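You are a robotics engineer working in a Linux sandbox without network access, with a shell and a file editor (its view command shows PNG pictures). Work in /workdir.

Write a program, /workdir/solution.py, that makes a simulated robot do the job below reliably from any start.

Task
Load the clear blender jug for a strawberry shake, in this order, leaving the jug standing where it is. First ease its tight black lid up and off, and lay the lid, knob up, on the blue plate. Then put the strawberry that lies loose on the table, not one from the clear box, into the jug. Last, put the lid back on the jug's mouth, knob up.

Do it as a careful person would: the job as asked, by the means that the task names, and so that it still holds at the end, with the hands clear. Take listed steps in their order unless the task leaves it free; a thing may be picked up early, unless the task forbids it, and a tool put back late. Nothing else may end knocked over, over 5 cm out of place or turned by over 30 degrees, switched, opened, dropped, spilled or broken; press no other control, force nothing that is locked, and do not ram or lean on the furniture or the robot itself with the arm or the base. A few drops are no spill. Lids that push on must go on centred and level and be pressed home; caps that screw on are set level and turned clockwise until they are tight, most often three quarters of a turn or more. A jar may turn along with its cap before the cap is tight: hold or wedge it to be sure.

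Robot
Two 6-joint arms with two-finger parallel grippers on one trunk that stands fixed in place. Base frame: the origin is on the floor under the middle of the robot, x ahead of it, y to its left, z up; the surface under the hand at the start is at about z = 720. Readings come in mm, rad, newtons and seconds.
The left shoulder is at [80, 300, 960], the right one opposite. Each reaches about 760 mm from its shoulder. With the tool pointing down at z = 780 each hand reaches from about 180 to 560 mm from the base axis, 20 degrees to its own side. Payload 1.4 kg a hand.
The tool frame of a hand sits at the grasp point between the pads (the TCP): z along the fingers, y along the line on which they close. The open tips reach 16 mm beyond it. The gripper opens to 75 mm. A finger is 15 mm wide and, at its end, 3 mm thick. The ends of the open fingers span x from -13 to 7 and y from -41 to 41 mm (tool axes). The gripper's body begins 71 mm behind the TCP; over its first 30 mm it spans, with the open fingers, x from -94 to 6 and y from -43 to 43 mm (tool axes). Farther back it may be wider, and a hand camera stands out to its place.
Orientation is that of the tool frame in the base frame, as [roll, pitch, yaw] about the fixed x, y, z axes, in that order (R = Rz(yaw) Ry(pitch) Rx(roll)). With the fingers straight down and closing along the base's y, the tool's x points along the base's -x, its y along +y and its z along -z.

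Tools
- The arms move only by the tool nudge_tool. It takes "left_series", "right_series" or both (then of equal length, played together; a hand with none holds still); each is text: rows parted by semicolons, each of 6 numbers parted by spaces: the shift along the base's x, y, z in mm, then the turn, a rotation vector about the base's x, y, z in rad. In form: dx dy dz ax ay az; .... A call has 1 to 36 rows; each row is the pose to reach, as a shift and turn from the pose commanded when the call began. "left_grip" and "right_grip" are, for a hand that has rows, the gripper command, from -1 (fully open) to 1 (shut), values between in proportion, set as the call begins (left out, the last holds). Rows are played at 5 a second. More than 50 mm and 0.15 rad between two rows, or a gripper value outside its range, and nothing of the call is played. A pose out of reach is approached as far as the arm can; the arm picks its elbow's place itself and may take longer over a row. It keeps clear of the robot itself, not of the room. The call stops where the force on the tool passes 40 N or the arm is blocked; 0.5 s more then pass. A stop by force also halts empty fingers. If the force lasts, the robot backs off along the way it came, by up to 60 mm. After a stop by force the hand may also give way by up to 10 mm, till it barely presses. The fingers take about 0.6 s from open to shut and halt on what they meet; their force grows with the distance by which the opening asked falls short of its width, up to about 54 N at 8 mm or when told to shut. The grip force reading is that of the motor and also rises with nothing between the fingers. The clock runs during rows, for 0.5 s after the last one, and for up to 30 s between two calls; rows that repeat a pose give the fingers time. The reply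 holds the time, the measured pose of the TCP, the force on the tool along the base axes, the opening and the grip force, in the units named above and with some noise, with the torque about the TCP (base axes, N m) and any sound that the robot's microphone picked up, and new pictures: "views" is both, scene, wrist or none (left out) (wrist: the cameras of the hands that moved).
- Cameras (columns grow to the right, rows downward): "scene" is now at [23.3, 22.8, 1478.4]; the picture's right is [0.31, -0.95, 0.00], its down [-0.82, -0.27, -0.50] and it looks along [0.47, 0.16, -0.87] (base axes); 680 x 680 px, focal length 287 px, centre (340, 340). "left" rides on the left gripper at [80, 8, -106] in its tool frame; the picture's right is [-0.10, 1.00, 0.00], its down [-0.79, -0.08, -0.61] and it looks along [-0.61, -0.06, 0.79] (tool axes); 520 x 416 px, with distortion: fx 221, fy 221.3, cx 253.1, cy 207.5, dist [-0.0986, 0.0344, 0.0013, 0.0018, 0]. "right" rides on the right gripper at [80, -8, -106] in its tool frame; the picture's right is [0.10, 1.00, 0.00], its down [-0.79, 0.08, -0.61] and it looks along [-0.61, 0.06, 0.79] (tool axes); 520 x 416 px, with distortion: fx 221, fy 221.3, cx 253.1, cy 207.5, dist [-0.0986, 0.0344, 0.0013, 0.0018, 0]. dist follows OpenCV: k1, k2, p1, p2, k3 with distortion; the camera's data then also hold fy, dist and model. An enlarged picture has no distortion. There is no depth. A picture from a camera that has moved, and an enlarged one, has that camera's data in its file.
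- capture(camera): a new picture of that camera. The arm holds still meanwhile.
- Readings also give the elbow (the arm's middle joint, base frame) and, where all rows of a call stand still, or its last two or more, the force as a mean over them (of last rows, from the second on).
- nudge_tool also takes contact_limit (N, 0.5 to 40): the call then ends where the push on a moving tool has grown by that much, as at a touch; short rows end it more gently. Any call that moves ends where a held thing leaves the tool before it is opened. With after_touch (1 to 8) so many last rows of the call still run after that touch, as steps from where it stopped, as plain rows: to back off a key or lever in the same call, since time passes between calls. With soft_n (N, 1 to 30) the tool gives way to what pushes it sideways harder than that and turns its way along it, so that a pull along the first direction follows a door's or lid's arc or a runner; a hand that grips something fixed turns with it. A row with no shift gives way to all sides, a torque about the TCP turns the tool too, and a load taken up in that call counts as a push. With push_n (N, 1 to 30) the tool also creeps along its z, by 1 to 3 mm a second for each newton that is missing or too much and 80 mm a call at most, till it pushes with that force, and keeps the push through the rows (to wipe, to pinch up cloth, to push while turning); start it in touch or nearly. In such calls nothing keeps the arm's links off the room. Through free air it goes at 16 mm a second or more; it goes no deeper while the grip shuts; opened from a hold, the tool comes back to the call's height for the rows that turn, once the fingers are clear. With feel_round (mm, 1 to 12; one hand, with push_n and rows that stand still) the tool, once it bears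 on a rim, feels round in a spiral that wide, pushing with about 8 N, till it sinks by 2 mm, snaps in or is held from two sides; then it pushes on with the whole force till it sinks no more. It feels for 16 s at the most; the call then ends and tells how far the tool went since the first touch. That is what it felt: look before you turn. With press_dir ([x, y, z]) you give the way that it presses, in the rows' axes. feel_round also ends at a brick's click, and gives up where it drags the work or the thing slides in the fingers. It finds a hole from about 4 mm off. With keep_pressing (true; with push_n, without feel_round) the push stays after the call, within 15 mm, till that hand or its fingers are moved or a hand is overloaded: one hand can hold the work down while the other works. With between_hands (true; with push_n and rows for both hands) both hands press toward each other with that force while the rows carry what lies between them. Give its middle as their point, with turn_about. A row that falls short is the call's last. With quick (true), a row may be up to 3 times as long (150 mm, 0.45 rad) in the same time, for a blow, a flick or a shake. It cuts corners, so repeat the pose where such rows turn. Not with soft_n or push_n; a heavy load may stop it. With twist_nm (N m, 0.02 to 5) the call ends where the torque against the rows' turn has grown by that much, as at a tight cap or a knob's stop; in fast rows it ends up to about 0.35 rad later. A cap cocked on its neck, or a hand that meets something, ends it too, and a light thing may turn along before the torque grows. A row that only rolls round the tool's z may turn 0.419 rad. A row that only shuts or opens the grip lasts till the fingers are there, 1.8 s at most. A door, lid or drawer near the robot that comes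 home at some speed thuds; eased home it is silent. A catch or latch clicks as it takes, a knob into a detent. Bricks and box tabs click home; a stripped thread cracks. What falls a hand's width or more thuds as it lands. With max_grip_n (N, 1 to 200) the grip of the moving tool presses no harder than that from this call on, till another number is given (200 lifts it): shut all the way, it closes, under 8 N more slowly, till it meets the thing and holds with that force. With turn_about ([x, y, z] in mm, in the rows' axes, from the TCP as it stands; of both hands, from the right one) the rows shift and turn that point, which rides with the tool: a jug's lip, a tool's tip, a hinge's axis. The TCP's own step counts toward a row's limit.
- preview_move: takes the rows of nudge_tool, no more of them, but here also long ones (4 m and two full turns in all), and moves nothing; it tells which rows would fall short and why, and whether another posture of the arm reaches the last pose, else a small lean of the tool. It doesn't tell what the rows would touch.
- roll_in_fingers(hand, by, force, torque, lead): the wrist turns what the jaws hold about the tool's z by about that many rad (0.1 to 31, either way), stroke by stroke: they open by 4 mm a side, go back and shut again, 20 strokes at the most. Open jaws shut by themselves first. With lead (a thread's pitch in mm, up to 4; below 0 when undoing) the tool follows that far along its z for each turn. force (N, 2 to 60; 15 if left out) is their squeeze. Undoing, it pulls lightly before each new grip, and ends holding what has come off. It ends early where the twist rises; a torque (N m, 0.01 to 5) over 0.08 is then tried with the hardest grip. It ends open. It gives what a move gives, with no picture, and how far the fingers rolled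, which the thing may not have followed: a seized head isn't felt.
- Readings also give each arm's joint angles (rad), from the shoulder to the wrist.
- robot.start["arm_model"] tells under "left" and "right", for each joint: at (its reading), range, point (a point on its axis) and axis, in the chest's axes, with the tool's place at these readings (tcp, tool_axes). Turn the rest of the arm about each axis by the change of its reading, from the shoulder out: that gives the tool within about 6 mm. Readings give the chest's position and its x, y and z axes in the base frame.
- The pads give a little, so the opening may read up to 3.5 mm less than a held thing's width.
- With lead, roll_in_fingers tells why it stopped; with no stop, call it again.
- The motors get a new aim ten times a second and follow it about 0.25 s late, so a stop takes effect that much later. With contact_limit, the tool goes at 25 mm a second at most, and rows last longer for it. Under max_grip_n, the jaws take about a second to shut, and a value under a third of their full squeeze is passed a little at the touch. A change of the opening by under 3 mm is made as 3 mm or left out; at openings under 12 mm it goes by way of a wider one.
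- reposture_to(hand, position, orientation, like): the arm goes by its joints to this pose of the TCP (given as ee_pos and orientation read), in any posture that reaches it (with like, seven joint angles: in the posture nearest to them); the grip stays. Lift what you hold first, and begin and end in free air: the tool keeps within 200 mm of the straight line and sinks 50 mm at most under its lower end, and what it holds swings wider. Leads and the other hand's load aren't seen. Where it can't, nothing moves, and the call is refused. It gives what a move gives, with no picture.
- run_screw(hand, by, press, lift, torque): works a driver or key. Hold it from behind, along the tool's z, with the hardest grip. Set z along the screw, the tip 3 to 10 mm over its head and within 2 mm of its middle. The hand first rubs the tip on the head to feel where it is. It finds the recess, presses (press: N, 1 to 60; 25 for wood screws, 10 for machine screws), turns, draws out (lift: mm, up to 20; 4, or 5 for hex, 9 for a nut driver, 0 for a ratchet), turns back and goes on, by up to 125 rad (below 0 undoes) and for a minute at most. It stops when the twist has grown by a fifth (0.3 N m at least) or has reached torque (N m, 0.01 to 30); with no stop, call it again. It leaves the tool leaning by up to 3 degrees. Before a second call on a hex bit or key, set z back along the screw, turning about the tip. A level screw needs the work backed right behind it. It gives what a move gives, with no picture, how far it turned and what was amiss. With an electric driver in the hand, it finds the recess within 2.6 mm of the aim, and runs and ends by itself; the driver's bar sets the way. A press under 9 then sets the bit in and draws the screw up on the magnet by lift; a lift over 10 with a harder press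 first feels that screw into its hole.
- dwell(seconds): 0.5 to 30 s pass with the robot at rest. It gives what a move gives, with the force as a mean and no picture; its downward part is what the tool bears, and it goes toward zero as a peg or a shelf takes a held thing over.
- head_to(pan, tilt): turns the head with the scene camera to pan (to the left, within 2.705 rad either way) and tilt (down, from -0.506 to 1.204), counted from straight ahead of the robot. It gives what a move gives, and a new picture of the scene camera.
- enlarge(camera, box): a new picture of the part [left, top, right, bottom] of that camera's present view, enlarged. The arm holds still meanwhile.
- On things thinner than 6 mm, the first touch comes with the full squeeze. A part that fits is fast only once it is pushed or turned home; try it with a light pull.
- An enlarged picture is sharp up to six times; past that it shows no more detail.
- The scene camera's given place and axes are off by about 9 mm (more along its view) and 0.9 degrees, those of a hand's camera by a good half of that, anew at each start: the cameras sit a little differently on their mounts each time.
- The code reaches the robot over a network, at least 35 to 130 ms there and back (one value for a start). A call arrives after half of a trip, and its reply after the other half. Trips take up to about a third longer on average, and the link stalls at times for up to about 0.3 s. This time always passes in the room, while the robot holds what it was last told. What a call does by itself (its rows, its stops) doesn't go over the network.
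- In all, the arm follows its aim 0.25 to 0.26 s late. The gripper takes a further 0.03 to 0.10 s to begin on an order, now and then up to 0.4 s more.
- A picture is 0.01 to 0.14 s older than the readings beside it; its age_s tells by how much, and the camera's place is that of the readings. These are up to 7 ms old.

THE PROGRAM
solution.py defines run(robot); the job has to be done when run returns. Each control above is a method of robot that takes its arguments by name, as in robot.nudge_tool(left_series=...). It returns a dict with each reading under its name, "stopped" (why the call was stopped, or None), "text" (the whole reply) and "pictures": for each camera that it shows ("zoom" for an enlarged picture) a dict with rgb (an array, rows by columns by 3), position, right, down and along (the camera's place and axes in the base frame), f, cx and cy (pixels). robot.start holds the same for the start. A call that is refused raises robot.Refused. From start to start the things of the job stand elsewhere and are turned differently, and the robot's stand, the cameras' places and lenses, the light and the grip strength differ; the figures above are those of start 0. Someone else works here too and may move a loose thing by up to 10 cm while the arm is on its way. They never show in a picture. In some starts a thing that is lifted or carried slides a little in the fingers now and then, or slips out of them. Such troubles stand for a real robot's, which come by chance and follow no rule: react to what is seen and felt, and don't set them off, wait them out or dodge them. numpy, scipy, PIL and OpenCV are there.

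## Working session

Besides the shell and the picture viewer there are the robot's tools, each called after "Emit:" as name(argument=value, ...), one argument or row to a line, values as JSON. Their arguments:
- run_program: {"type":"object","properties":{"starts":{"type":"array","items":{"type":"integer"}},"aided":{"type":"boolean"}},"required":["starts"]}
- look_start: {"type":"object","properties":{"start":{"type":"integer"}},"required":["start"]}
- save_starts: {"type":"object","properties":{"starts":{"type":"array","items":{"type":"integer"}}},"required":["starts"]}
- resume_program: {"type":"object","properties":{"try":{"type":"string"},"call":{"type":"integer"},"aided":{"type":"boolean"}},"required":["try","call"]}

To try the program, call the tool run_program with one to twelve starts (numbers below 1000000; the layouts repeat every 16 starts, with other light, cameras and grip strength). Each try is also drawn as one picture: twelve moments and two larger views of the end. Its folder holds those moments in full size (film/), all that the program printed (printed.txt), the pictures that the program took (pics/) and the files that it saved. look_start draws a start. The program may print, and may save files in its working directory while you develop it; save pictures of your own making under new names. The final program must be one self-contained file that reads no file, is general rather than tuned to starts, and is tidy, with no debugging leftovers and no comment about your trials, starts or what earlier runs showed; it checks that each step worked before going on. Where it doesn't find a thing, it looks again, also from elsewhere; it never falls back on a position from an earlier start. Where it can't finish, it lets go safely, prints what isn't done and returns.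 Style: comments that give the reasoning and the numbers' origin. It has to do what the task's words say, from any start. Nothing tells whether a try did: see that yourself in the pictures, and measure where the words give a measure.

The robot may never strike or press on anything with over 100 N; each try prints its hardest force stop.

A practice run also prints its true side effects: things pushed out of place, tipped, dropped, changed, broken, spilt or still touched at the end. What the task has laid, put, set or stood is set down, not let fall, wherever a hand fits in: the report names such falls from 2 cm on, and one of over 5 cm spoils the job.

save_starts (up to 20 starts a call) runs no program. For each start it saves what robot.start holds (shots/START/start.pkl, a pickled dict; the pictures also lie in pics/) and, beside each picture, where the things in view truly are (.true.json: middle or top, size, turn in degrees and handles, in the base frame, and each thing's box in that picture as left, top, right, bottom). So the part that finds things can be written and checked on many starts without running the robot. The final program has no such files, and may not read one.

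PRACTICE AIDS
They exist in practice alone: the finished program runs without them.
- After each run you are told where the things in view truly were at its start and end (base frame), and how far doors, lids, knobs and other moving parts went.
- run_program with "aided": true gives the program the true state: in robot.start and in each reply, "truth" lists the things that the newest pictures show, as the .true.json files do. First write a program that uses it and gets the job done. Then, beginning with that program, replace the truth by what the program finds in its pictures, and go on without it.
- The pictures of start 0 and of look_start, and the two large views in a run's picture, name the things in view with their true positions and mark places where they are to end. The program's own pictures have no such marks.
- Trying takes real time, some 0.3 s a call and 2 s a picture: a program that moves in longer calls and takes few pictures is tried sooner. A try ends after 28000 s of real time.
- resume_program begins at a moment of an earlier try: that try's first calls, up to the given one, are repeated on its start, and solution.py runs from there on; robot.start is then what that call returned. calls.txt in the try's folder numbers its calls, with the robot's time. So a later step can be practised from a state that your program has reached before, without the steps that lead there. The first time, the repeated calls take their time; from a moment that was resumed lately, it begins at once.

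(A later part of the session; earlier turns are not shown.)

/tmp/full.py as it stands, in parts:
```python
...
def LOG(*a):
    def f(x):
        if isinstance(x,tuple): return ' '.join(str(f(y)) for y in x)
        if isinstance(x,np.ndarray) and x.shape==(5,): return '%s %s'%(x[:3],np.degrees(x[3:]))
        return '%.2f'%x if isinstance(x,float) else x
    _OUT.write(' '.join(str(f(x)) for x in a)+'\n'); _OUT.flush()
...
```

Emit:
run_program(
  starts=[64,67,70,76,77,69],
)

```text
start 64: the program ran to its end; ended at 162 s after 151 calls; force stops 0; side effects: none; picture: runs/060_start64/film.png
truly, at the start (base frame, mm): blender lid middle [430.0, 31.0, 932.0], turned -164.0 degrees; side plate middle [382.0, 375.0, 730.0], turned -49.0 degrees; strawberry middle [461.0, -255.0, 742.0], turned -140.0 degrees; blender jug middle [406.0, 24.0, 823.0], turned -164.0 degrees; dough ball middle [705.0, 232.0, 753.0]; pastry board middle [700.0, 230.0, 728.0], turned -88.0 degrees; cooling rack middle [770.0, -160.0, 729.0], turned 0.0 degrees
truly, at the end (base frame, mm): blender lid middle [430.0, 32.0, 932.0], turned -169.0 degrees; side plate middle [382.0, 375.0, 730.0], turned -49.0 degrees; strawberry middle [419.0, 60.0, 773.0], turned -135.0 degrees; blender jug middle [406.0, 24.0, 823.0], turned -164.0 degrees
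TEST in jug False [  26.   21. 1473.] []
TEST in jug False [  26.   21. 1473.] []
Setback: the strawberry isn't in the jug
TEST in jug False [  26.   21. 1473.] []
TEST in jug False [  26.   21. 1473.] []
TEST in jug True [ 195.  283. 1099.] [(12, np.float64(0.98))]
Done: the strawberry is in the jug and the lid is back on.

start 67: the program ran to its end; ended at 190 s after 177 calls; force stops 0; side effects: none; picture: runs/060_start67/film.png
truly, at the start (base frame, mm): blender lid middle [489.0, -50.0, 932.0], turned -171.0 degrees; side plate middle [401.0, 171.0, 730.0], turned -92.0 degrees; strawberry middle [544.0, -235.0, 742.0], turned 26.0 degrees; blender jug middle [464.0, -54.0, 823.0], turned -171.0 degrees; dough ball middle [755.0, 182.0, 753.0]; pastry board middle [750.0, 180.0, 728.0], turned -88.0 degrees
truly, at the end (base frame, mm): blender lid middle [485.0, -49.0, 932.0], turned -171.0 degrees; side plate middle [401.0, 171.0, 730.0], turned -91.0 degrees; strawberry middle [478.0, -75.0, 766.0], turned -13.0 degrees; blender jug middle [464.0, -54.0, 823.0], turned -171.0 degrees
TEST in jug False [  28.    4. 1459.] []
TEST in jug False [  28.    4. 1459.] []
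Setback: the strawberry isn't in the jug
TEST in jug False [  28.    4. 1459.] []
TEST in jug False [  28.    4. 1459.] []
TEST in jug True [ 193.  286. 1092.] [(34, np.float64(0.73))]
Setback: it slipped out of the left hand
Done: the strawberry is in the jug and the lid is back on.

start 70: the program ran to its end; ended at 160 s after 151 calls; force stops 0; side effects: none; picture: runs/060_start70/film.png
truly, at the start (base frame, mm): blender lid middle [414.0, -43.0, 932.0], turned -27.0 degrees; side plate middle [442.0, 332.0, 730.0], turned 70.0 degrees; strawberry middle [414.0, -259.0, 742.0], turned 38.0 degrees; blender jug middle [436.0, -55.0, 823.0], turned -28.0 degrees; dough ball middle [705.0, 232.0, 753.0]; pastry board middle [700.0, 230.0, 728.0], turned -88.0 degrees; cooling rack middle [770.0, -160.0, 729.0], turned 0.0 degrees
truly, at the end (base frame, mm): blender lid middle [412.0, -46.0, 932.0], turned -30.0 degrees; side plate middle [442.0, 332.0, 730.0], turned 70.0 degrees; strawberry middle [386.0, -44.0, 763.0], turned 88.0 degrees; blender jug middle [436.0, -55.0, 823.0], turned -28.0 degrees
TEST in jug False [  29.    7. 1491.] []
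TEST in jug False [  29.    7. 1491.] []
Setback: the strawberry isn't in the jug
TEST in jug False [  29.    7. 1491.] []
TEST in jug False [  29.    7. 1491.] []
TEST in jug True [ 191.  285. 1093.] [(24, np.float64(0.56))]
Done: the strawberry is in the jug and the lid is back on.

start 76: the program ran to its end; ended at 169 s after 158 calls; force stops 0; side effects: none; picture: runs/060_start76/film.png
truly, at the start (base frame, mm): blender lid middle [453.0, -8.0, 932.0], turned -10.0 degrees; side plate middle [518.0, 296.0, 730.0], turned 93.0 degrees; strawberry middle [547.0, -236.0, 742.0], turned 92.0 degrees; blender jug middle [478.0, -13.0, 823.0], turned -10.0 degrees; dough ball middle [755.0, 232.0, 753.0]; pastry board middle [750.0, 230.0, 728.0], turned -88.0 degrees
truly, at the end (base frame, mm): blender lid middle [453.0, -11.0, 932.0], turned -12.0 degrees; side plate middle [518.0, 296.0, 730.0], turned 93.0 degrees; strawberry middle [428.0, 3.0, 762.0], turned 66.0 degrees; blender jug middle [477.0, -13.0, 823.0], turned -10.0 degrees
TEST in jug False [3.200e+01 1.000e+00 1.499e+03] []
TEST in jug False [3.200e+01 1.000e+00 1.499e+03] []
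Setback: the strawberry isn't in the jug
TEST in jug False [3.200e+01 1.000e+00 1.499e+03] []
TEST in jug False [3.200e+01 1.000e+00 1.499e+03] []
TEST in jug True [ 192.  286. 1099.] [(39, np.float64(0.76))]
Done: the strawberry is in the jug and the lid is back on.

start 77: the program ran to its end; ended at 170 s after 159 calls; force stops 0; side effects: none; picture: runs/060_start77/film.png
truly, at the start (base frame, mm): blender lid middle [557.0, 45.0, 932.0], turned 101.0 degrees; side plate middle [543.0, 413.0, 730.0], turned 99.0 degrees; strawberry middle [509.0, -174.0, 742.0], turned -26.0 degrees; blender jug middle [552.0, 70.0, 823.0], turned 100.0 degrees; dough ball middle [805.0, 282.0, 753.0]; pastry board middle [800.0, 280.0, 728.0], turned -88.0 degrees
truly, at the end (base frame, mm): blender lid middle [555.0, 43.0, 932.0], turned 102.0 degrees; side plate middle [543.0, 413.0, 730.0], turned 99.0 degrees; strawberry middle [559.0, 68.0, 766.0], turned 30.0 degrees; blender jug middle [553.0, 70.0, 823.0], turned 100.0 degrees
TEST in jug False [  47.   16. 1508.] []
TEST in jug False [  47.   16. 1508.] []
Setback: the strawberry isn't in the jug
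TEST in jug False [  47.   16. 1508.] []
TEST in jug False [  47.   16. 1508.] []
TEST in jug True [ 184.  285. 1102.] [(26, np.float64(0.9))]
Done: the strawberry is in the jug and the lid is back on.

start 69: the program ran to its end; ended at 205 s after 179 calls; force stops 0; side effects: none; picture: runs/060_start69/film.png
truly, at the start (base frame, mm): blender lid middle [580.0, 0.0, 932.0], turned -90.0 degrees; side plate middle [435.0, 322.0, 730.0], turned 54.0 degrees; strawberry middle [422.0, -108.0, 742.0], turned 147.0 degrees; blender jug middle [580.0, -25.0, 823.0], turned -90.0 degrees; dough ball middle [755.0, 232.0, 753.0]; pastry board middle [750.0, 230.0, 728.0], turned -88.0 degrees
truly, at the end (base frame, mm): blender lid middle [582.0, 1.0, 932.0], turned -89.0 degrees; side plate middle [435.0, 322.0, 730.0], turned 54.0 degrees; strawberry middle [600.0, 27.0, 769.0], turned -109.0 degrees; blender jug middle [580.0, -25.0, 823.0], turned -90.0 degrees
TEST in jug False [  29.   20. 1464.] []
TEST in jug False [  29.   20. 1464.] []
Setback: the strawberry isn't in the jug
TEST in jug False [  29.   20. 1464.] []
TEST in jug False [  29.   20. 1464.] []
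TEST in jug True [ 190.  283. 1098.] [(30, np.float64(1.02))]
Setback: it slipped out of the left hand
Done: the strawberry is in the jug and the lid is back on.
```

```bash
cd /workdir && python3 dev/final.py && grep -c "TEST\|LOG" solution.py; tail -5 solution.py; ls runs | sed 's/.*start//' | sort -n | uniq | tr '\n' ' '
```

```text
1269 lines
0
        print("Done: the strawberry is in the jug and the lid is back on.")


def run(robot):
    Job(robot).run()
0 1 2 3 4 5 6 7 9 12 14 16 17 18 19 20 21 22 23 24 25 26 27 28 29 30 31 32 33 34 35 36 37 38 39 40 41 42 43 44 45 46 47 48 49 50 51 52 53 54 55 56 57 58 59 60 61 62 63 64 65 66 67 68 69 70 71 72 73 74 75 76 77 78 79 81 1002 2003 3006 4007 50012 60013 700014 800001 
```

Emit:
run_program(
  starts=[80,82,83,84,85,86,87,88,89,90,91,92],
)

```text
start 80: the program ran to its end; ended at 157 s after 142 calls; force stops 0; side effects: none; picture: runs/061_start80/film.png
truly, at the start (base frame, mm): blender lid middle [430.0, 31.0, 932.0], turned -164.0 degrees; side plate middle [382.0, 375.0, 730.0], turned -49.0 degrees; strawberry middle [461.0, -255.0, 742.0], turned -140.0 degrees; blender jug middle [406.0, 24.0, 823.0], turned -164.0 degrees; dough ball middle [705.0, 232.0, 753.0]; pastry board middle [700.0, 230.0, 728.0], turned -88.0 degrees; cooling rack middle [770.0, -160.0, 729.0], turned 0.0 degrees
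truly, at the end (base frame, mm): blender lid middle [431.0, 31.0, 932.0], turned -164.0 degrees; side plate middle [382.0, 375.0, 730.0], turned -49.0 degrees; strawberry middle [419.0, 61.0, 774.0], turned -134.0 degrees; blender jug middle [406.0, 24.0, 823.0], turned -164.0 degrees
Done: the strawberry is in the jug and the lid is back on.

start 82: the program ran to its end; ended at 185 s after 161 calls; force stops 0; side effects: none; picture: runs/061_start82/film.png
truly, at the start (base frame, mm): blender lid middle [630.0, 50.0, 932.0], turned -90.0 degrees; side plate middle [529.0, 426.0, 730.0], turned 124.0 degrees; strawberry middle [520.0, -188.0, 742.0], turned 99.0 degrees; blender jug middle [630.0, 25.0, 823.0], turned -90.0 degrees; dough ball middle [805.0, 282.0, 753.0]; pastry board middle [800.0, 280.0, 728.0], turned -88.0 degrees
truly, at the end (base frame, mm): blender lid middle [630.0, 48.0, 932.0], turned -91.0 degrees; side plate middle [529.0, 426.0, 730.0], turned 124.0 degrees; strawberry middle [647.0, 65.0, 772.0], turned 35.0 degrees; blender jug middle [630.0, 25.0, 823.0], turned -90.0 degrees
Done: the strawberry is in the jug and the lid is back on.

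start 83: the program ran to its end; ended at 153 s after 139 calls; force stops 0; side effects: none; picture: runs/061_start83/film.png
truly, at the start (base frame, mm): blender lid middle [489.0, -50.0, 932.0], turned -171.0 degrees; side plate middle [401.0, 171.0, 730.0], turned -92.0 degrees; strawberry middle [544.0, -235.0, 742.0], turned 26.0 degrees; blender jug middle [464.0, -54.0, 823.0], turned -171.0 degrees; dough ball middle [755.0, 182.0, 753.0]; pastry board middle [750.0, 180.0, 728.0], turned -88.0 degrees
truly, at the end (base frame, mm): blender lid middle [487.0, -53.0, 932.0], turned -173.0 degrees; side plate middle [401.0, 171.0, 730.0], turned -92.0 degrees; strawberry middle [462.0, -45.0, 765.0], turned 71.0 degrees; blender jug middle [464.0, -54.0, 823.0], turned -171.0 degrees
Done: the strawberry is in the jug and the lid is back on.

start 84: the program ran to its end; ended at 260 s after 239 calls; force stops 0; side effects: none; picture: runs/061_start84/film.png
truly, at the start (base frame, mm): blender lid middle [479.0, -52.0, 932.0], turned 179.0 degrees; side plate middle [438.0, 142.0, 730.0], turned 86.0 degrees; strawberry middle [544.0, -308.0, 742.0], turned 131.0 degrees; blender jug middle [454.0, -51.0, 823.0], turned 179.0 degrees; dough ball middle [755.0, 232.0, 753.0]; pastry board middle [750.0, 230.0, 728.0], turned -88.0 degrees
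truly, at the end (base frame, mm): blender lid middle [477.0, -55.0, 932.0], turned -180.0 degrees; side plate middle [438.0, 142.0, 730.0], turned 86.0 degrees; strawberry middle [480.0, -24.0, 768.0], turned -164.0 degrees; blender jug middle [454.0, -52.0, 823.0], turned 179.0 degrees
Setback: the lid comes to rest too high
Setback: the lid comes to rest too high
Setback: the lid comes to rest too high
Setback: the lid comes to rest too high
Setback: the lid comes to rest too high
Setback: the lid comes to rest too high
Done: the strawberry is in the jug and the lid is back on.

start 85: the program ran to its end; ended at 161 s after 140 calls; force stops 0; side effects: none; picture: runs/061_start85/film.png
truly, at the start (base frame, mm): blender lid middle [580.0, 0.0, 932.0], turned -90.0 degrees; side plate middle [435.0, 322.0, 730.0], turned 54.0 degrees; strawberry middle [422.0, -108.0, 742.0], turned 147.0 degrees; blender jug middle [580.0, -25.0, 823.0], turned -90.0 degrees; dough ball middle [755.0, 232.0, 753.0]; pastry board middle [750.0, 230.0, 728.0], turned -88.0 degrees
truly, at the end (base frame, mm): blender lid middle [579.0, 2.0, 932.0], turned -89.0 degrees; side plate middle [435.0, 322.0, 730.0], turned 54.0 degrees; strawberry middle [587.0, 6.0, 777.0], turned -138.0 degrees; blender jug middle [580.0, -25.0, 823.0], turned -90.0 degrees
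Done: the strawberry is in the jug and the lid is back on.

start 86: the program ran to its end; ended at 158 s after 143 calls; force stops 0; side effects: none; picture: runs/061_start86/film.png
truly, at the start (base frame, mm): blender lid middle [414.0, -43.0, 932.0], turned -27.0 degrees; side plate middle [442.0, 332.0, 730.0], turned 70.0 degrees; strawberry middle [414.0, -259.0, 742.0], turned 38.0 degrees; blender jug middle [436.0, -55.0, 823.0], turned -28.0 degrees; dough ball middle [705.0, 232.0, 753.0]; pastry board middle [700.0, 230.0, 728.0], turned -88.0 degrees; cooling rack middle [770.0, -160.0, 729.0], turned 0.0 degrees
truly, at the end (base frame, mm): blender lid middle [413.0, -46.0, 932.0], turned -30.0 degrees; side plate middle [442.0, 332.0, 730.0], turned 70.0 degrees; strawberry middle [386.0, -45.0, 763.0], turned 92.0 degrees; blender jug middle [436.0, -55.0, 823.0], turned -27.0 degrees
Done: the strawberry is in the jug and the lid is back on.

start 87: the program ran to its end; ended at 160 s after 144 calls; force stops 0; side effects: none; picture: runs/061_start87/film.png
truly, at the start (base frame, mm): blender lid middle [476.0, 27.0, 932.0], turned -2.0 degrees; side plate middle [463.0, 307.0, 730.0], turned -32.0 degrees; strawberry middle [380.0, -167.0, 742.0], turned -34.0 degrees; blender jug middle [501.0, 26.0, 823.0], turned -2.0 degrees; dough ball middle [755.0, 232.0, 753.0]; pastry board middle [750.0, 230.0, 728.0], turned -88.0 degrees
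truly, at the end (base frame, mm): blender lid middle [476.0, 27.0, 932.0], turned 0.0 degrees; side plate middle [463.0, 307.0, 730.0], turned -32.0 degrees; strawberry middle [494.0, 20.0, 767.0], turned 7.0 degrees; blender jug middle [501.0, 26.0, 823.0], turned -2.0 degrees
Done: the strawberry is in the jug and the lid is back on.

start 88: the program ran to its end; ended at 281 s after 261 calls; force stops 0; side effects: none; picture: runs/061_start88/film.png
truly, at the start (base frame, mm): blender lid middle [446.0, 7.0, 932.0], turned -176.0 degrees; side plate middle [443.0, 351.0, 730.0], turned -175.0 degrees; strawberry middle [507.0, -269.0, 742.0], turned 27.0 degrees; blender jug middle [421.0, 5.0, 823.0], turned -176.0 degrees; dough ball middle [755.0, 232.0, 753.0]; pastry board middle [750.0, 230.0, 728.0], turned -88.0 degrees
truly, at the end (base frame, mm): blender lid middle [449.0, 352.0, 746.0], turned -129.0 degrees; side plate middle [443.0, 351.0, 730.0], turned -175.0 degrees; strawberry middle [416.0, 12.0, 765.0], turned 83.0 degrees; blender jug middle [420.0, 6.0, 823.0], turned -175.0 degrees
Setback: the lid comes to rest too high
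Setback: the lid comes to rest too high
Setback: the lid comes to rest too high
Setback: the lid comes to rest too high
Setback: the lid comes to rest too high
Setback: the lid comes to rest too high
Setback: the lid comes to rest too high
Setback: the lid comes to rest too high
Not done: putting the lid back on

start 89: the program ran to its end; ended at 199 s after 174 calls; force stops 0; side effects: none; picture: runs/061_start89/film.png
truly, at the start (base frame, mm): blender lid middle [487.0, -119.0, 932.0], turned -174.0 degrees; side plate middle [491.0, 169.0, 730.0], turned -157.0 degrees; strawberry middle [462.0, -290.0, 742.0], turned -171.0 degrees; blender jug middle [462.0, -122.0, 823.0], turned -174.0 degrees; dough ball middle [755.0, 182.0, 753.0]; pastry board middle [750.0, 180.0, 728.0], turned -88.0 degrees
truly, at the end (base frame, mm): blender lid middle [487.0, -121.0, 932.0], turned -175.0 degrees; side plate middle [491.0, 169.0, 730.0], turned -157.0 degrees; strawberry middle [505.0, -96.0, 772.0], turned -150.0 degrees; blender jug middle [462.0, -121.0, 823.0], turned -174.0 degrees
Setback: it slipped out of the left hand
Done: the strawberry is in the jug and the lid is back on.

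start 90: the program ran to its end; ended at 204 s after 191 calls; force stops 0; side effects: none; picture: runs/061_start90/film.png
truly, at the start (base frame, mm): blender lid middle [517.0, -90.0, 932.0], turned 172.0 degrees; side plate middle [476.0, 287.0, 730.0], turned -155.0 degrees; strawberry middle [474.0, -351.0, 742.0], turned 37.0 degrees; blender jug middle [492.0, -86.0, 823.0], turned 172.0 degrees; dough ball middle [755.0, 182.0, 753.0]; pastry board middle [750.0, 180.0, 728.0], turned -88.0 degrees
truly, at the end (base frame, mm): blender lid middle [517.0, -86.0, 932.0], turned 171.0 degrees; side plate middle [476.0, 287.0, 730.0], turned -155.0 degrees; strawberry middle [529.0, -71.0, 765.0], turned 8.0 degrees; blender jug middle [493.0, -86.0, 823.0], turned 172.0 degrees
Setback: it slipped out of the left hand
Setback: it slipped out of the left hand
Done: the strawberry is in the jug and the lid is back on.

start 91: the program ran to its end; ended at 177 s after 162 calls; force stops 0; side effects: none; picture: runs/061_start91/film.png
truly, at the start (base frame, mm): blender lid middle [522.0, -53.0, 932.0], turned -167.0 degrees; side plate middle [482.0, 311.0, 730.0], turned -180.0 degrees; strawberry middle [559.0, -233.0, 742.0], turned -154.0 degrees; blender jug middle [498.0, -59.0, 823.0], turned -167.0 degrees; dough ball middle [805.0, 232.0, 753.0]; pastry board middle [800.0, 230.0, 728.0], turned -88.0 degrees
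truly, at the end (base frame, mm): blender lid middle [519.0, -53.0, 932.0], turned -173.0 degrees; side plate middle [482.0, 311.0, 730.0], turned -180.0 degrees; strawberry middle [546.0, -40.0, 771.0], turned -145.0 degrees; blender jug middle [497.0, -59.0, 823.0], turned -167.0 degrees
Setback: it slipped out of the left hand
Done: the strawberry is in the jug and the lid is back on.

start 92: the program ran to its end; ended at 164 s after 142 calls; force stops 0; side effects: none; picture: runs/061_start92/film.png
truly, at the start (base frame, mm): blender lid middle [453.0, -8.0, 932.0], turned -10.0 degrees; side plate middle [518.0, 296.0, 730.0], turned 93.0 degrees; strawberry middle [547.0, -236.0, 742.0], turned 92.0 degrees; blender jug middle [478.0, -13.0, 823.0], turned -10.0 degrees; dough ball middle [755.0, 232.0, 753.0]; pastry board middle [750.0, 230.0, 728.0], turned -88.0 degrees
truly, at the end (base frame, mm): blender lid middle [453.0, -8.0, 932.0], turned -10.0 degrees; side plate middle [518.0, 296.0, 730.0], turned 93.0 degrees; strawberry middle [452.0, -5.0, 768.0], turned 36.0 degrees; blender jug middle [478.0, -13.0, 823.0], turned -10.0 degrees
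Done: the strawberry is in the jug and the lid is back on.
```

```bash
cd /workdir && sed -n 112,175p runs/061_start88/calls.txt | cut -c1-200; ls runs/061_start88/pics | grep png | tr '\n' ' '; echo; ls runs/061_start84/pics | grep png | tr '\n' ' '; grep -n "LOG" dev/main.py | cut -c1-170; cat dev/b.sh dev/build.sh dev/tail.py
```

```text
112 123.9 s nudge_tool
113 124.0 s capture
114 125.3 s nudge_tool
115 126.5 s nudge_tool
116 127.7 s nudge_tool
117 130.6 s nudge_tool
118 133.6 s nudge_tool
119 133.7 s capture
120 135.4 s nudge_tool
121 135.5 s capture
122 135.7 s enlarge
123 137.2 s nudge_tool
124 138.4 s nudge_tool
125 139.7 s nudge_tool
126 140.8 s nudge_tool
127 142.0 s nudge_tool
128 143.2 s nudge_tool
129 144.4 s nudge_tool
130 145.6 s nudge_tool
131 146.5 s nudge_tool
132 147.3 s nudge_tool
133 148.1 s nudge_tool
134 148.2 s capture
135 149.8 s nudge_tool
136 149.9 s capture
137 150.1 s enlarge
138 151.4 s nudge_tool
139 152.6 s nudge_tool
140 153.7 s nudge_tool
141 154.9 s nudge_tool
142 156.1 s nudge_tool
143 157.3 s nudge_tool
144 158.5 s nudge_tool
145 159.6 s nudge_tool
146 160.8 s nudge_tool
147 162.0 s nudge_tool
148 163.0 s nudge_tool
149 163.8 s nudge_tool
150 164.6 s nudge_tool
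151 164.6 s capture
152 166.3 s nudge_tool
153 166.4 s capture
154 166.6 s enlarge
155 168.2 s nudge_tool
156 169.4 s nudge_tool
157 170.6 s nudge_tool
158 171.8 s nudge_tool
159 172.8 s nudge_tool
160 173.9 s nudge_tool
161 175.1 s nudge_tool
162 176.3 s nudge_tool
163 177.5 s nudge_tool
164 178.6 s nudge_tool
165 179.6 s nudge_tool
166 180.4 s nudge_tool
167 181.2 s nudge_tool
168 181.2 s capture
169 183.0 s nudge_tool
170 183.0 s capture
171 183.2 s enlarge
172 184.8 s nudge_tool
173 185.9 s nudge_tool
174 187.1 s nudge_tool
175 188.1 s nudge_tool
000_left.png 000_right.png 000_scene.png 006_scene.png 007_zoom.png 008_scene.png 009_zoom.png 010_zoom.png 012_right.png 018_left.png 021_scene.png 022_zoom.png 023_scene.png 024_zoom.png 025_zoom.png 027_left.png 030_left.png 032_left.png 034_left.png 036_left.png 037_zoom.png 044_zoom.png 049_left.png 050_zoom.png 067_scene.png 068_zoom.png 069_scene.png 070_zoom.png 071_zoom.png 072_scene.png 073_zoom.png 074_zoom.png 078_right.png 080_right.png 082_right.png 084_right.png 114_zoom.png 115_scene.png 116_zoom.png 117_zoom.png 120_left.png 123_left.png 125_left.png 127_left.png 129_left.png 131_left.png 139_left.png 141_left.png 142_zoom.png 155_left.png 158_left.png 159_zoom.png 174_left.png 176_left.png 177_zoom.png 193_left.png 195_left.png 196_zoom.png 212_left.png 214_left.png 215_zoom.png 230_left.png 232_left.png 233_zoom.png 249_left.png 252_left.png 253_zoom.png 268_left.png 270_left.png 271_zoom.png 
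000_left.png 000_right.png 000_scene.png 006_scene.png 007_zoom.png 008_scene.png 009_zoom.png 010_zoom.png 012_right.png 017_left.png 021_scene.png 022_zoom.png 023_scene.png 024_zoom.png 025_zoom.png 028_left.png 030_left.png 032_left.png 035_left.png 037_left.png 038_zoom.png 044_zoom.png 049_left.png 050_zoom.png 069_scene.png 070_zoom.png 071_scene.png 072_zoom.png 073_zoom.png 074_scene.png 075_zoom.png 076_zoom.png 080_right.png 082_right.png 084_right.png 087_right.png 089_right.png 091_right.png 118_zoom.png 119_scene.png 120_zoom.png 121_zoom.png 125_left.png 127_left.png 129_left.png 131_left.png 134_left.png 136_left.png 143_left.png 145_left.png 146_zoom.png 160_left.png 162_left.png 163_zoom.png 178_left.png 181_left.png 182_zoom.png 197_left.png 199_left.png 200_zoom.png 215_left.png 217_left.png 218_zoom.png 231_left.png 233_left.png 234_zoom.png 247_left.png 249_left.png 250_zoom.png 269_scene.png 270_zoom.png 271_zoom.png 121:        LOG(self.side, 't', reply['t'], 'pos', self.pos, 'by', rows[-1][:3], 'f', np.array(reply[self.side + '_wrist_force']), 'w', self.width, self.squeeze, reply['s
145:        LOG('feel', self.width, readings)
268:        LOG('camera', self.side, values, match)
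341:                LOG('flat lid', rough[:3], lid, match)
345:                LOG('find lid', lid, match)
354:            LOG('find plate', rough, plate, match)
368:                LOG('find berry', place, poses[best], overlaps[best])
378:        LOG('in jug', sum(sizes), np.average(places, 0, sizes) - self.seat[:3] if spots else '')
387:            LOG('foot', foot - self.foot, match, across)
406:        LOG('seat', self.seat, 'foot', self.foot)
431:        LOG('hover', lid, match)
445:        LOG('gauge', arm.side, arm.offset, np.degrees(turn_of(arm.bend)), np.degrees(tilt))
490:            LOG('near', lid, match, 'miss', miss)
516:        LOG('held', lid, match, 'slid', lid - expected)
547:            LOG('ease', foot - self.foot, match)
575:            LOG('lower', self.held_lid() - np.r_[place, 0, 0], pressed)
597:            LOG('plate', plate, match)
606:        LOG('head lid', seen, match, 'offset', lid[:3] - seen[:3], 'was', arm.offset)
699:            LOG('plan', arm.side, rot[:, 2], np.degrees(np.arcsin(level_direction(berry[3]) @ rot[:, 1])), high[1][:, 2])
706:            LOG('see berry', seen, overlaps[best], 'planned', planned, 'behind', new_scores.max() - new_scores[best])
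724:            LOG('see berry', seen, overlap)
729:            LOG('miss', miss, 'across', miss @ rot[:, 1])
755:                LOG('release', _, np.degrees(np.arccos(-poses[0][1][2, 2])))
765:        LOG('release miss', arm.pos - low)
794:            LOG('handle', np.degrees(np.arctan2(self.handle[0, 1], self.handle[0, 0])))
814:        LOG('end', lid - self.seat)
826:                LOG('SETBACK', setback)
# usage: b.sh run -> one line per berry attempt
sh dev/sh.sh $1 "^handle" "" | grep "^find berry\|^see berry\|^miss\|^SET\|^DROP\|^plan\|^feel\|^release" | sed 's/see berry //; s/np.float64//g; s/find berry \[[^]]*\]/HEAD/; s/plan right/P/; s/ \[[-0-9. ]*\]$//' | tr '\n' ';' | sed 's/;SETBACK \([^;]*\);/ => \1\n/g'; echo
cd /workdir; cat dev/vis.py dev/main.py dev/tail.py > solution.py; python3 -c "import ast;ast.parse(open('solution.py').read())"

# ---- development wrapper
import pickle as _pk
np.set_printoptions(precision=1, suppress=True, linewidth=200)
_OUT=open('log.txt','w')
def LOG_OUTLINE(*a): pass
def LOG(*a):
    def f(x):
        if isinstance(x,tuple): return ' '.join(str(f(y)) for y in x)
        if isinstance(x,np.ndarray) and x.shape==(5,): return '%s %s'%(x[:3],np.degrees(x[3:]))
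        return '%.2f'%x if isinstance(x,float) else x
    _OUT.write(' '.join(str(f(x)) for x in a)+'\n'); _OUT.flush()
class _Logged:
    def __init__(s,robot):
        s.r=robot; s.start=robot.start; s.Refused=robot.Refused; s.log=[('start',{},s.strip(robot.start))]; s.n=0
    def strip(s,r):
        d=dict(r)
        if 'pictures' in d: d['pictures']={k:{a:b for a,b in p.items() if a!='rgb'} for k,p in d['pictures'].items()}
        return d
    def __getattr__(s,n):
        def f(**k):
            r=getattr(s.r,n)(**k); s.log.append((n,k,s.strip(r))); s.n+=1
            if n in ('capture','enlarge'):
                LOG('  #%d'%s.n,n,k['camera'],'|',' | '.join('%s %s t%s y%s'%(t['name'].split()[-1],[int(c) for c in t['centre']],t.get('tilt'),int(t.get('yaw',0))) for t in r.get('truth') or [] if t['name'] in ('blender lid','blender jug','strawberry','side plate')))
            for l in r['text'].split('\n'):
                if l.startswith('heard') or 'out of reach' in l: LOG('     #%d'%s.n,l)
            return r
        return f
_run=run
def run(robot):
    L=_Logged(robot)
    try: _run(L)
    finally:
        _pk.dump(L.log,open('log.pkl','wb'))
```

View /workdir/runs/061_start88/film.png

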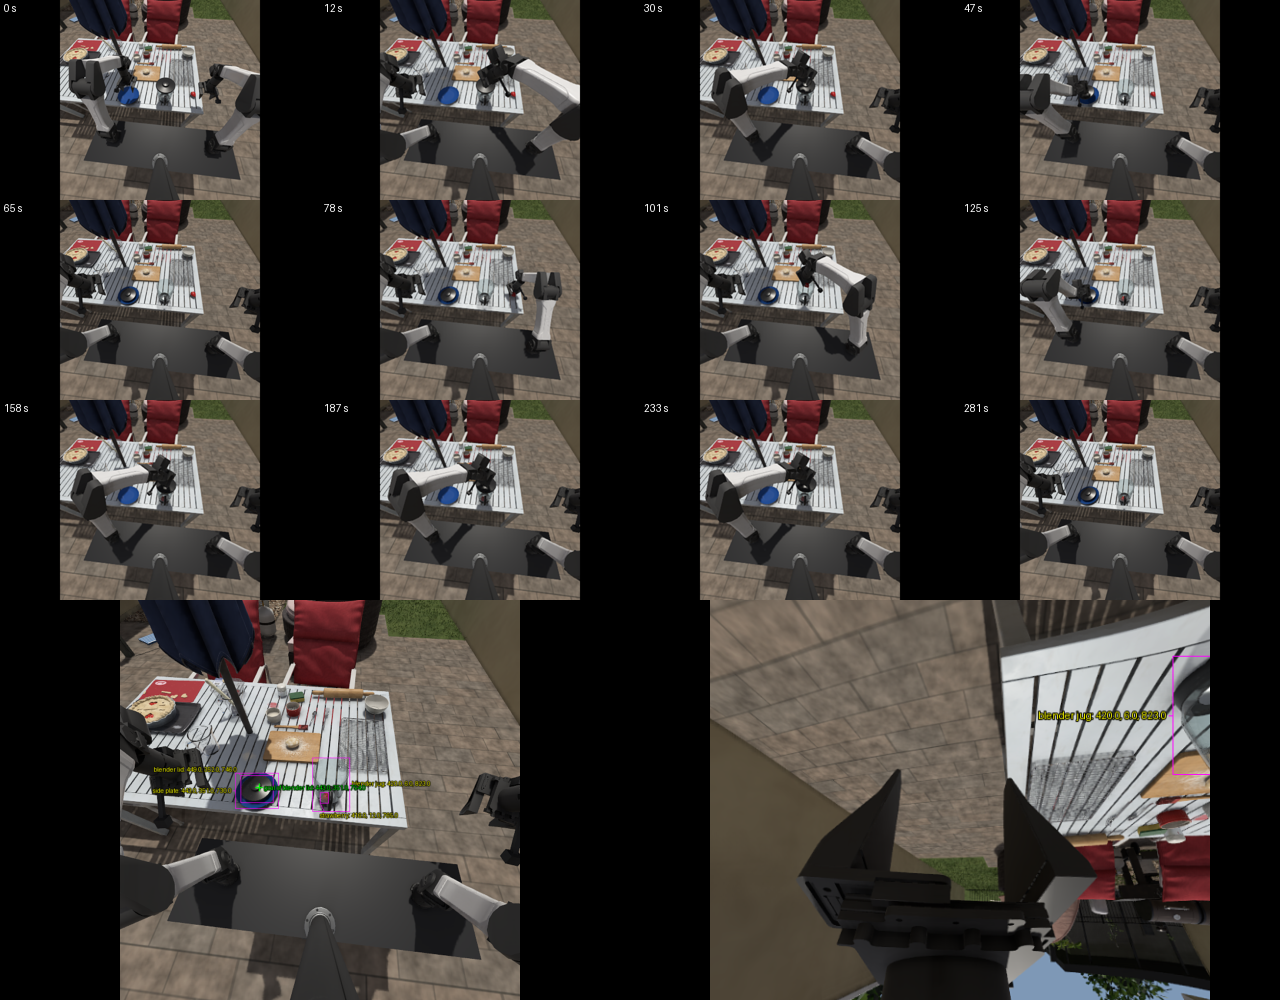

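```bash
cd /workdir && sh dev/build.sh; cat dev/sh.sh
```

```text
# usage: sh.sh run from to  -> compact log
awk -v a="$2" -v b="$3" 'BEGIN{on=0} $0~a{on=1} on{print} on&&b!=""&&$0~b{exit}' runs/$1/log.txt | sed 's/  */ /g; s/\[ /[/g; s/ \]/]/g' | sed -E "s/\| plate [^|]*//; s/\| jug [^|]*//" | cut -c1-170
```

Emit:
run_program(
  starts=[88,84],
  aided=true,
)

```text
start 88: the program ran to its end; ended at 284 s after 262 calls; force stops 0; side effects: none; picture: runs/062_start88/film.png
truly, at the start (base frame, mm): blender lid middle [446.0, 7.0, 932.0], turned -176.0 degrees; side plate middle [443.0, 351.0, 730.0], turned -175.0 degrees; strawberry middle [507.0, -269.0, 742.0], turned 27.0 degrees; blender jug middle [421.0, 5.0, 823.0], turned -176.0 degrees; dough ball middle [755.0, 232.0, 753.0]; pastry board middle [750.0, 230.0, 728.0], turned -88.0 degrees
truly, at the end (base frame, mm): blender lid middle [447.0, 350.0, 746.0], turned -129.0 degrees; side plate middle [443.0, 351.0, 730.0], turned -175.0 degrees; strawberry middle [416.0, 9.0, 765.0], turned 87.0 degrees; blender jug middle [420.0, 6.0, 823.0], turned -175.0 degrees
Setback: the lid comes to rest too high
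Setback: the lid comes to rest too high
Setback: the lid comes to rest too high
Setback: the lid comes to rest too high
Setback: the lid comes to rest too high
Setback: the lid comes to rest too high
Setback: the lid comes to rest too high
Setback: the lid comes to rest too high
Not done: putting the lid back on

start 84: the program ran to its end; ended at 237 s after 208 calls; force stops 0; side effects: none; picture: runs/062_start84/film.png
truly, at the start (base frame, mm): blender lid middle [479.0, -52.0, 932.0], turned 179.0 degrees; side plate middle [438.0, 142.0, 730.0], turned 86.0 degrees; strawberry middle [544.0, -308.0, 742.0], turned 131.0 degrees; blender jug middle [454.0, -51.0, 823.0], turned 179.0 degrees; dough ball middle [755.0, 232.0, 753.0]; pastry board middle [750.0, 230.0, 728.0], turned -88.0 degrees
truly, at the end (base frame, mm): blender lid middle [478.0, -55.0, 932.0], turned -179.0 degrees; side plate middle [438.0, 142.0, 730.0], turned 86.0 degrees; strawberry middle [500.0, -44.0, 766.0], turned -137.0 degrees; blender jug middle [454.0, -51.0, 823.0], turned 179.0 degrees
Setback: it slipped out of the left hand
Setback: the lid comes to rest too high
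Setback: the lid comes to rest too high
Done: the strawberry is in the jug and the lid is back on.
```

```bash
cd /workdir; grep -n "^seat\|^gauge\|^camera\|^ease\|^find lid" runs/062_start88/log.txt | cut -c1-160; echo; sh dev/sh.sh 062_start88 "^gauge left" "^ease" | grep -v "^right" | tail -32; echo ......; awk '/^in jug/{n++} n>=2' runs/062_start88/log.txt | sed 's/  */ /g; s/\[ /[/g; s/ \]/]/g; s/| plate [^|]*//; s/| strawberry [^|]*//' | cut -c1-150 | sed -n 1,105p
```

```text
1:camera left [8.  0.4 5.5] 0.98
4:camera right [-3.4  0.   5.9] 0.95
10:find lid [443.1  15.7 930.4] [0.4 0.3] 0.97
15:seat [443.1  15.7 925. ] [0.4 0.3] foot [441.8  17.4 720. ]
19:gauge right [  5.8 -14.9  -8.6] [ 1.1 -3.4 -0.8] 36.00
25:gauge left [  3.4 -10.7   0.2] [-2.6  0.4  1.9] 36.00
31:find lid [443.2  15.7 924.9] [0.5 0.3] 0.97
35:find lid [443.2  15.7 924.9] [0.5 0.3] 0.97
62:ease [-0.1 -0.5  0. ] 0.38

find lid [443.2 15.7 924.9] [0.5 0.3] 0.97
 #20 capture scene | lid [446, 7, 932] t0 y-176 | strawberry [507, -269, 742] t0 y27 
 #21 enlarge scene | lid [446, 7, 932] t0 y-176 | strawberry [507, -269, 742] t0 y27 
flat lid [443.8 16.7 925.] [443.2 15.7 925.] [0. 0.] 0.97
find lid [443.2 15.7 924.9] [0.5 0.3] 0.97
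 #22 enlarge scene | lid [446, 7, 932] t0 y-176 | strawberry [507, -269, 742] t0 y27 
foot [-0. 0. 0.] 0.40 14
foot [-0. 0. 0.] 0.40 110
left t 28.30 pos [418.2 27.6 1016.3] by [159.2 -377.1 2.6] f [-3.3 2.3 -1.6] w 75.00 0.00 
 #24 capture left | lid [446, 7, 932] t0 y-176 | strawberry [507, -269, 742] t0 y27 
hover [445.6 5.3 926.1] [-0.1 -0.1] 1.00
left t 30.60 pos [440.8 7.7 986.5] by [22.5 -18.6 -32.9] f [-1.2 1.9 -1.3] w 75.00 0.10 
 #26 capture left | lid [446, 7, 932] t0 y-176 | strawberry [507, -269, 742] t0 y27 
near [444.6 5.4 926.6] [-0.1 -0.2] 0.89 miss [1.2 -1.5 26.7]
left t 32.20 pos [441.9 6.7 972.3] by [-1.1 1.4 -16.6] f [-2. 0.9 0.3] w 75.00 0.00 
 #28 capture left | lid [446, 7, 932] t0 y-176 | strawberry [507, -269, 742] t0 y27 
near [444.7 5.8 926.2] [-0.1 -0.1] 1.00 miss [2.2 -2.9 12.9]
left t 33.60 pos [440.6 8.8 960.9] by [-2. 2.8 -12.8] f [0.9 0.1 1.9] w 75.00 0.10 
 #30 capture left | lid [446, 7, 932] t0 y-176 | strawberry [507, -269, 742] t0 y27 
near [445.1 6.5 926.6] [-0.1 -0.2] 0.86 miss [0.4 -1.3 1.]
left t 35.40 pos [440.9 8.7 959.8] by [0. 0. 0.] f [-1.2 2. 0.8] w 49.70 56.70 
 #32 capture left | lid [446, 6, 932] t0 y-176 | strawberry [507, -269, 742] t0 y27 
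held [445. 5.8 926.8] [-0.1 -0.2] 0.88 slid [-0.1 -0.6 0.2] [0. -0.]
 #33 enlarge scene | lid [446, 6, 932] t0 y-176 | strawberry [507, -269, 742] t0 y27 
foot [-0. -0. 0.] 0.36 14
foot [-0. -0.1 0.] 0.36 110
left t 37.30 pos [438.3 9.7 961.5] by [0.1 -0.1 10.] f [-2.7 1.2 -3.8] w 49.70 57.30 
left t 38.50 pos [438.9 10.5 966.5] by [2.7 -1.1 9.9] f [-2.7 3. -2.8] w 49.70 57.30 
left t 39.60 pos [441.4 9.4 972.8] by [2.1 -1.9 9.9] f [-2.2 1.8 -5.1] w 49.70 56.70 
left t 40.80 pos [441.5 7.9 979.] by [-0.4 -0.8 10.] f [0.9 -0.7 -3.9] w 49.70 57.10 
 #38 enlarge scene | lid [447, 6, 950] t1 y-176 | strawberry [507, -269, 742] t0 y27 
ease [-0.1 -0.5 0.] 0.38
......
in jug 0.36 [-12.1 14.1 -158.]
 #97 capture scene | lid [443, 351, 746] t0 y-130 | jug [421, 5, 823] t0 y-176
 #98 enlarge scene | lid [443, 351, 746] t0 y-130 | jug [421, 5, 823] t0 y-176
flat lid [434.4 362.7 739.] [434.6 362.5 739.] [0. 0.] 0.63
 #99 enlarge scene | lid [443, 351, 746] t0 y-130 | jug [421, 5, 823] t0 y-176
foot [-0.1 -0. 0.] 0.60 14
left t 112.90 pos [404.7 348.9 1019.3] by [145.1 -51.2 -6.2] f [-0.6 0.5 2.2] w 74.80 0.20 
left t 115.10 pos [408.7 347.4 825.9] by [1.1 -0.5 -191.2] f [0. 0.5 2.8] w 74.80 0.10 
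 #102 capture left | lid [443, 351, 746] t0 y-130 | jug [421, 5, 823] t0 y-176
hover [445.5 352.7 738.6] [0.6 1.9] 0.84
left t 117.30 pos [438.2 352.3 794.4] by [32.8 3.9 -29.8] f [-4.8 0. 1.8] w 74.80 0.00 
 #104 capture left | lid [443, 351, 746] t0 y-130 | jug [421, 5, 823] t0 y-176
near [445.6 352.3 739.4] [0.6 1.8] 0.67 miss [-3.3 1.4 21.4]
left t 118.70 pos [441.3 350.5 783.4] by [2.8 -1.3 -11.5] f [-1.5 -0.1 1.6] w 74.80 0.00 
 #106 capture left | lid [443, 351, 746] t0 y-130 | jug [421, 5, 823] t0 y-176
near [443.7 351.8 738.8] [0.6 1.7] 0.77 miss [2.1 -0. 11.1]
left t 120.10 pos [441.1 350.8 773.7] by [-2.5 0.1 -11.1] f [1. 0.2 2.6] w 74.80 0.00 
 #108 capture left | lid [443, 351, 746] t0 y-130 | jug [421, 5, 823] t0 y-176
near [443.4 352.1 739.1] [0.7 1.7] 0.56 miss [2.7 0. 1.2]
left t 121.30 pos [438.8 350.8 772.1] by [-2.6 0. -1.1] f [1.1 -0.8 1.] w 74.80 0.00 
 #110 capture left | lid [443, 351, 746] t0 y-130 | jug [421, 5, 823] t0 y-176
near [443.6 352.8 738.9] [0.7 1.7] 0.55 miss [0.2 -0.8 -0.3]
left t 123.10 pos [438.8 350.5 772.1] by [0. 0. 0.] f [-0.5 0. 0.2] w 49.60 56.90 
 #112 capture left | lid [443, 350, 746] t0 y-130 | jug [421, 5, 823] t0 y-176
held [443.6 351.7 739.] [0.7 1.6] 0.54 slid [-0. -1.1 0.1] [0. -0.]
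left t 124.50 pos [432.1 350.1 773.6] by [-0.9 0.4 9.9] f [2.7 -0.2 -3.3] w 49.60 56.70 
left t 125.70 pos [435. 350. 780.6] by [5.8 0.8 9.9] f [2.7 -0.9 -0.9] w 49.60 57.10 
left t 126.90 pos [439.1 350.6 791.5] by [2.9 0.9 9.9] f [3. 0.2 -2.8] w 49.60 57.10 
left t 130.00 pos [440.7 351.5 1010.8] by [-0.3 0.2 223.5] f [-4.4 -1.1 -5.7] w 49.60 57.20 
left t 132.90 pos [429.3 14.1 1023.5] by [-11.8 -343.4 4.] f [-5.3 3.8 -5.1] w 49.60 57.00 
 #118 capture left | lid [435, 12, 996] t2 y-174 | jug [421, 5, 823] t0 y-176
held [433.8 10.8 990.5] [-1.6 -1.9] 0.92 slid [-0.6 0.6 -0.2] [-0.9 -1.1]
left t 135.00 pos [431.3 5.4 995.6] by [0.8 -7.1 -31.5] f [0.6 0.3 1.8] w 49.60 56.60 
 #120 capture left | lid [436, 5, 968] t0 y-175 | jug [421, 5, 823] t0 y-176
held [434.7 3. 962.5] [-0.2 -0.] 0.90 slid [0.1 0.1 0.1] [-0. -0.]
 #121 enlarge scene | lid [436, 5, 968] t0 y-175 | jug [421, 5, 823] t0 y-176
foot [11.6 1.2 0.] 0.40 14
foot [11.6 1.2 0.] 0.40 110
left t 136.90 pos [429.9 6.2 986.4] by [-1.3 1.5 -6.] f [3.8 -3.8 1.] w 49.60 57.20 
lower [-0.1 -0.6 26.4] [0.1 0.1] 0.00
left t 138.10 pos [428.8 7.2 979.4] by [0.1 0.7 -6.] f [2.4 -1.7 1.3] w 49.60 56.30 
lower [-1.3 0.4 19.4] [0.2 0.1] 0.00
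left t 139.20 pos [430.2 5.9 977.5] by [1.2 -0.3 -6.] f [0.2 0.6 1.8] w 49.60 56.70 
lower [0.4 -1.1 17.6] [-0.2 -0.4] 0.00
left t 140.40 pos [431.6 6.9 972.4] by [-0.2 1. -6.] f [-2.4 1.9 0.8] w 49.60 56.40 
lower [1.8 -0.2 12.5] [-0.3 -0.4] 0.00
left t 141.60 pos [431.3 5.4 972.3] by [-1.6 -0. -6.] f [-1.4 1.6 1.8] w 49.60 56.90 
lower [1.7 -1.8 12.4] [-0.5 -0.6] 0.00
left t 142.80 pos [431.8 5.4 972.1] by [-1.3 1.5 -5.9] f [-1.3 1.5 3.1] w 49.60 57.20 
lower [2.2 -1.8 12.2] [-0.5 -0.8] 0.00
left t 144.00 pos [432.2 5. 972.] by [-1.8 1.5 -5.9] f [-1.1 1. 4.9] w 49.60 57.30 
lower [2.6 -2.4 12.1] [-0.8 -0.8] 0.00
left t 145.30 pos [432.3 5. 971.8] by [-2.2 1.9 -5.9] f [2.7 -1.1 8.3] w 49.60 57.10 
lower [2.8 -2.4 11.9] [-0.8 -0.9] 0.00
SETBACK the lid comes to rest too high
left t 146.50 pos [419.3 16.1 979.3] by [-3.4 3.1 43.] f [-2. 3. -4.8] w 49.60 57.20 
left t 147.50 pos [428.4 9.4 1010.5] by [9.6 -8. 35.5] f [-2. 1.9 -4.] w 49.60 56.70 
right t 148.30 pos [259.4 -399.6 1018.9] by [2.1 -1.7 -2.4] f [0.7 1.7 2.1] w 74.50 0.00 
left t 149.10 pos [431.9 4.9 1027.1] by [1.6 -2.5 4.4] f [-4.2 3.6 -3.9] w 49.60 56.80 
left t 149.80 pos [430.6 5.3 1020.1] by [-1.9 2. -12.2] f [-3. 3.1 -2.] w 49.60 56.80 
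 #135 capture left | lid [435, 4, 993] t0 y-175 | jug [421, 5, 823] t0 y-176
held [434.1 2.9 987.] [-0.2 -0.3] 0.93 slid [-0.3 0.2 -0.] [0.3 0.5]
left t 151.70 pos [428.8 8. 991.8] by [-0.5 1.6 -28.2] f [-1.6 -0.6 0.8] w 49.60 56.70 
 #137 capture left | lid [433, 6, 964] t1 y-175 | jug [421, 5, 823] t0 y-176
held [432.1 6. 958.6] [0.3 0.5] 0.91 slid [0.3 0. -0.] [-0.1 -0.1]
 #138 enlarge scene | lid [433, 6, 964] t1 y-175 | jug [421, 5, 823] t0 y-176
foot [11.5 1.2 0.] 0.34 14
foot [11.5 1.2 0.] 0.34 110
left t 153.60 pos [429.5 7. 981.] by [1. -1.2 -6.] f [3. -1.9 0.8] w 49.60 56.80 
lower [-0.5 0.3 21.] [0.2 0.3] 0.00
left t 154.80 pos [430.1 6.1 977.3] by [0.3 -0.2 -6.] f [1.2 -0.1 1.1] w 49.60 56.90 
lower [0.3 -0.7 17.3] [-0. -0.] 0.00
left t 155.90 pos [430.1 6.8 972.3] by [-0.3 0.7 -6.] f [1.6 -1.5 2.6] w 49.60 57.00 
lower [0.3 -0. 12.4] [-0.1 -0.1] 0.00
left t 156.90 pos [432.7 5.6 972.8] by [-0.3 -0. -6.] f [0.7 -1.6 4.8] w 49.60 56.70 
lower [3.4 -1.6 12.9] [-0.7 -0.9] 0.00
left t 158.10 pos [432.1 4.8 972.5] by [-2.9 1.2 -5.9] f [1.2 0.5 4.6] w 49.60 57.10 
lower [2.9 -2.4 12.6] [-0.8 -1.] 0.00
left t 159.30 pos [432.1 4.9 972.2] by [-2.3 2. -5.9] f [-1.9 0.3 4.1] w 49.60 56.80 
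lower [2.9 -2.3 12.3] [-0.8 -1.] 0.00
left t 160.50 pos [432.2 4.9 971.8] by [-2.3 1.9 -5.9] f [-2.5 1.9 4.8] w 49.60 56.70 
lower [2.9 -2.3 11.9] [-0.7 -0.9] 0.00
SETBACK the lid comes to rest too high
left t 161.60 pos [418.7 15.7 987.4] by [-2.2 2. 43.1] f [-6.6 4.7 -3.6] w 49.60 57.40 
left t 162.60 pos [429. 8.2 1006.2] by [11.3 -8.8 27.5] f [-4.2 3.9 -4.9] w 49.60 56.80 
right t 163.40 pos [260.6 -400. 1015.2] by [0.6 -0.4 -3.9] f [1.5 0.3 2.5] w 74.50 0.10 
left t 164.20 pos [430.9 5.6 1012.4] by [0.8 -1.4 8.8] f [3.9 -2.5 -0.6] w 49.60 56.90 
 #150 capture left | lid [435, 5, 985] t1 y-174 | jug [421, 5, 823] t0 y-176
held [434.1 3.7 980.5] [0.4 0.6] 0.92 slid [-0.1 0. 1.2] [0.1 0.1]
left t 165.80 pos [431.2 5.8 995.5] by [-1. 1.2 -21.7] f [4. -2.9 0.8] w 49.60 56.50 
 #152 capture left | lid [436, 4, 967] t0 y-174 | jug [421, 5, 823] t0 y-176
held [435. 3.3 962.5] [-0.3 -0.3] 0.91 slid [0.1 -0.2 -1.1] [0.1 0.1]
 #153 enlarge scene | lid [436, 4, 967] t0 y-174 | jug [421, 5, 823] t0 y-176
foot [11.5 1.2 0.] 0.40 14
foot [11.5 1.2 0.] 0.40 110
left t 167.70 pos [430.8 6.8 991.] by [-1.4 1.2 -6.] f [3.3 -2.3 -0.3] w 49.60 56.80 
lower [1.3 -0.2 31.2] [-0.1 -0.5] 0.00
left t 168.80 pos [429.5 7.1 986.9] by [-1. 0.2 -6.] f [2.4 -0.7 0.3] w 49.60 56.30 
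lower [-0.1 0.1 27.1] [0. -0.3] 0.00
left t 169.80 pos [429.6 7. 983.5] by [0.3 -0.1 -6.] f [-1.5 0. -0.4] w 49.60 56.90 
lower [-0. -0.1 23.7] [-0.2 -0.3] 0.00
left t 170.80 pos [429.7 7.4 980.6] by [0.2 -0. -6.] f [1.6 -0.6 2.7] w 49.60 56.50 
lower [0.1 0.3 20.8] [-0.2 -0.3] 0.00
left t 171.80 pos [428.8 6.7 974.4] by [0.1 -0.4 -6.] f [-3.1 1.8 -0.4] w 49.60 56.90 
lower [-1. -0.4 14.6] [-0.1 -0.1] 0.00
```

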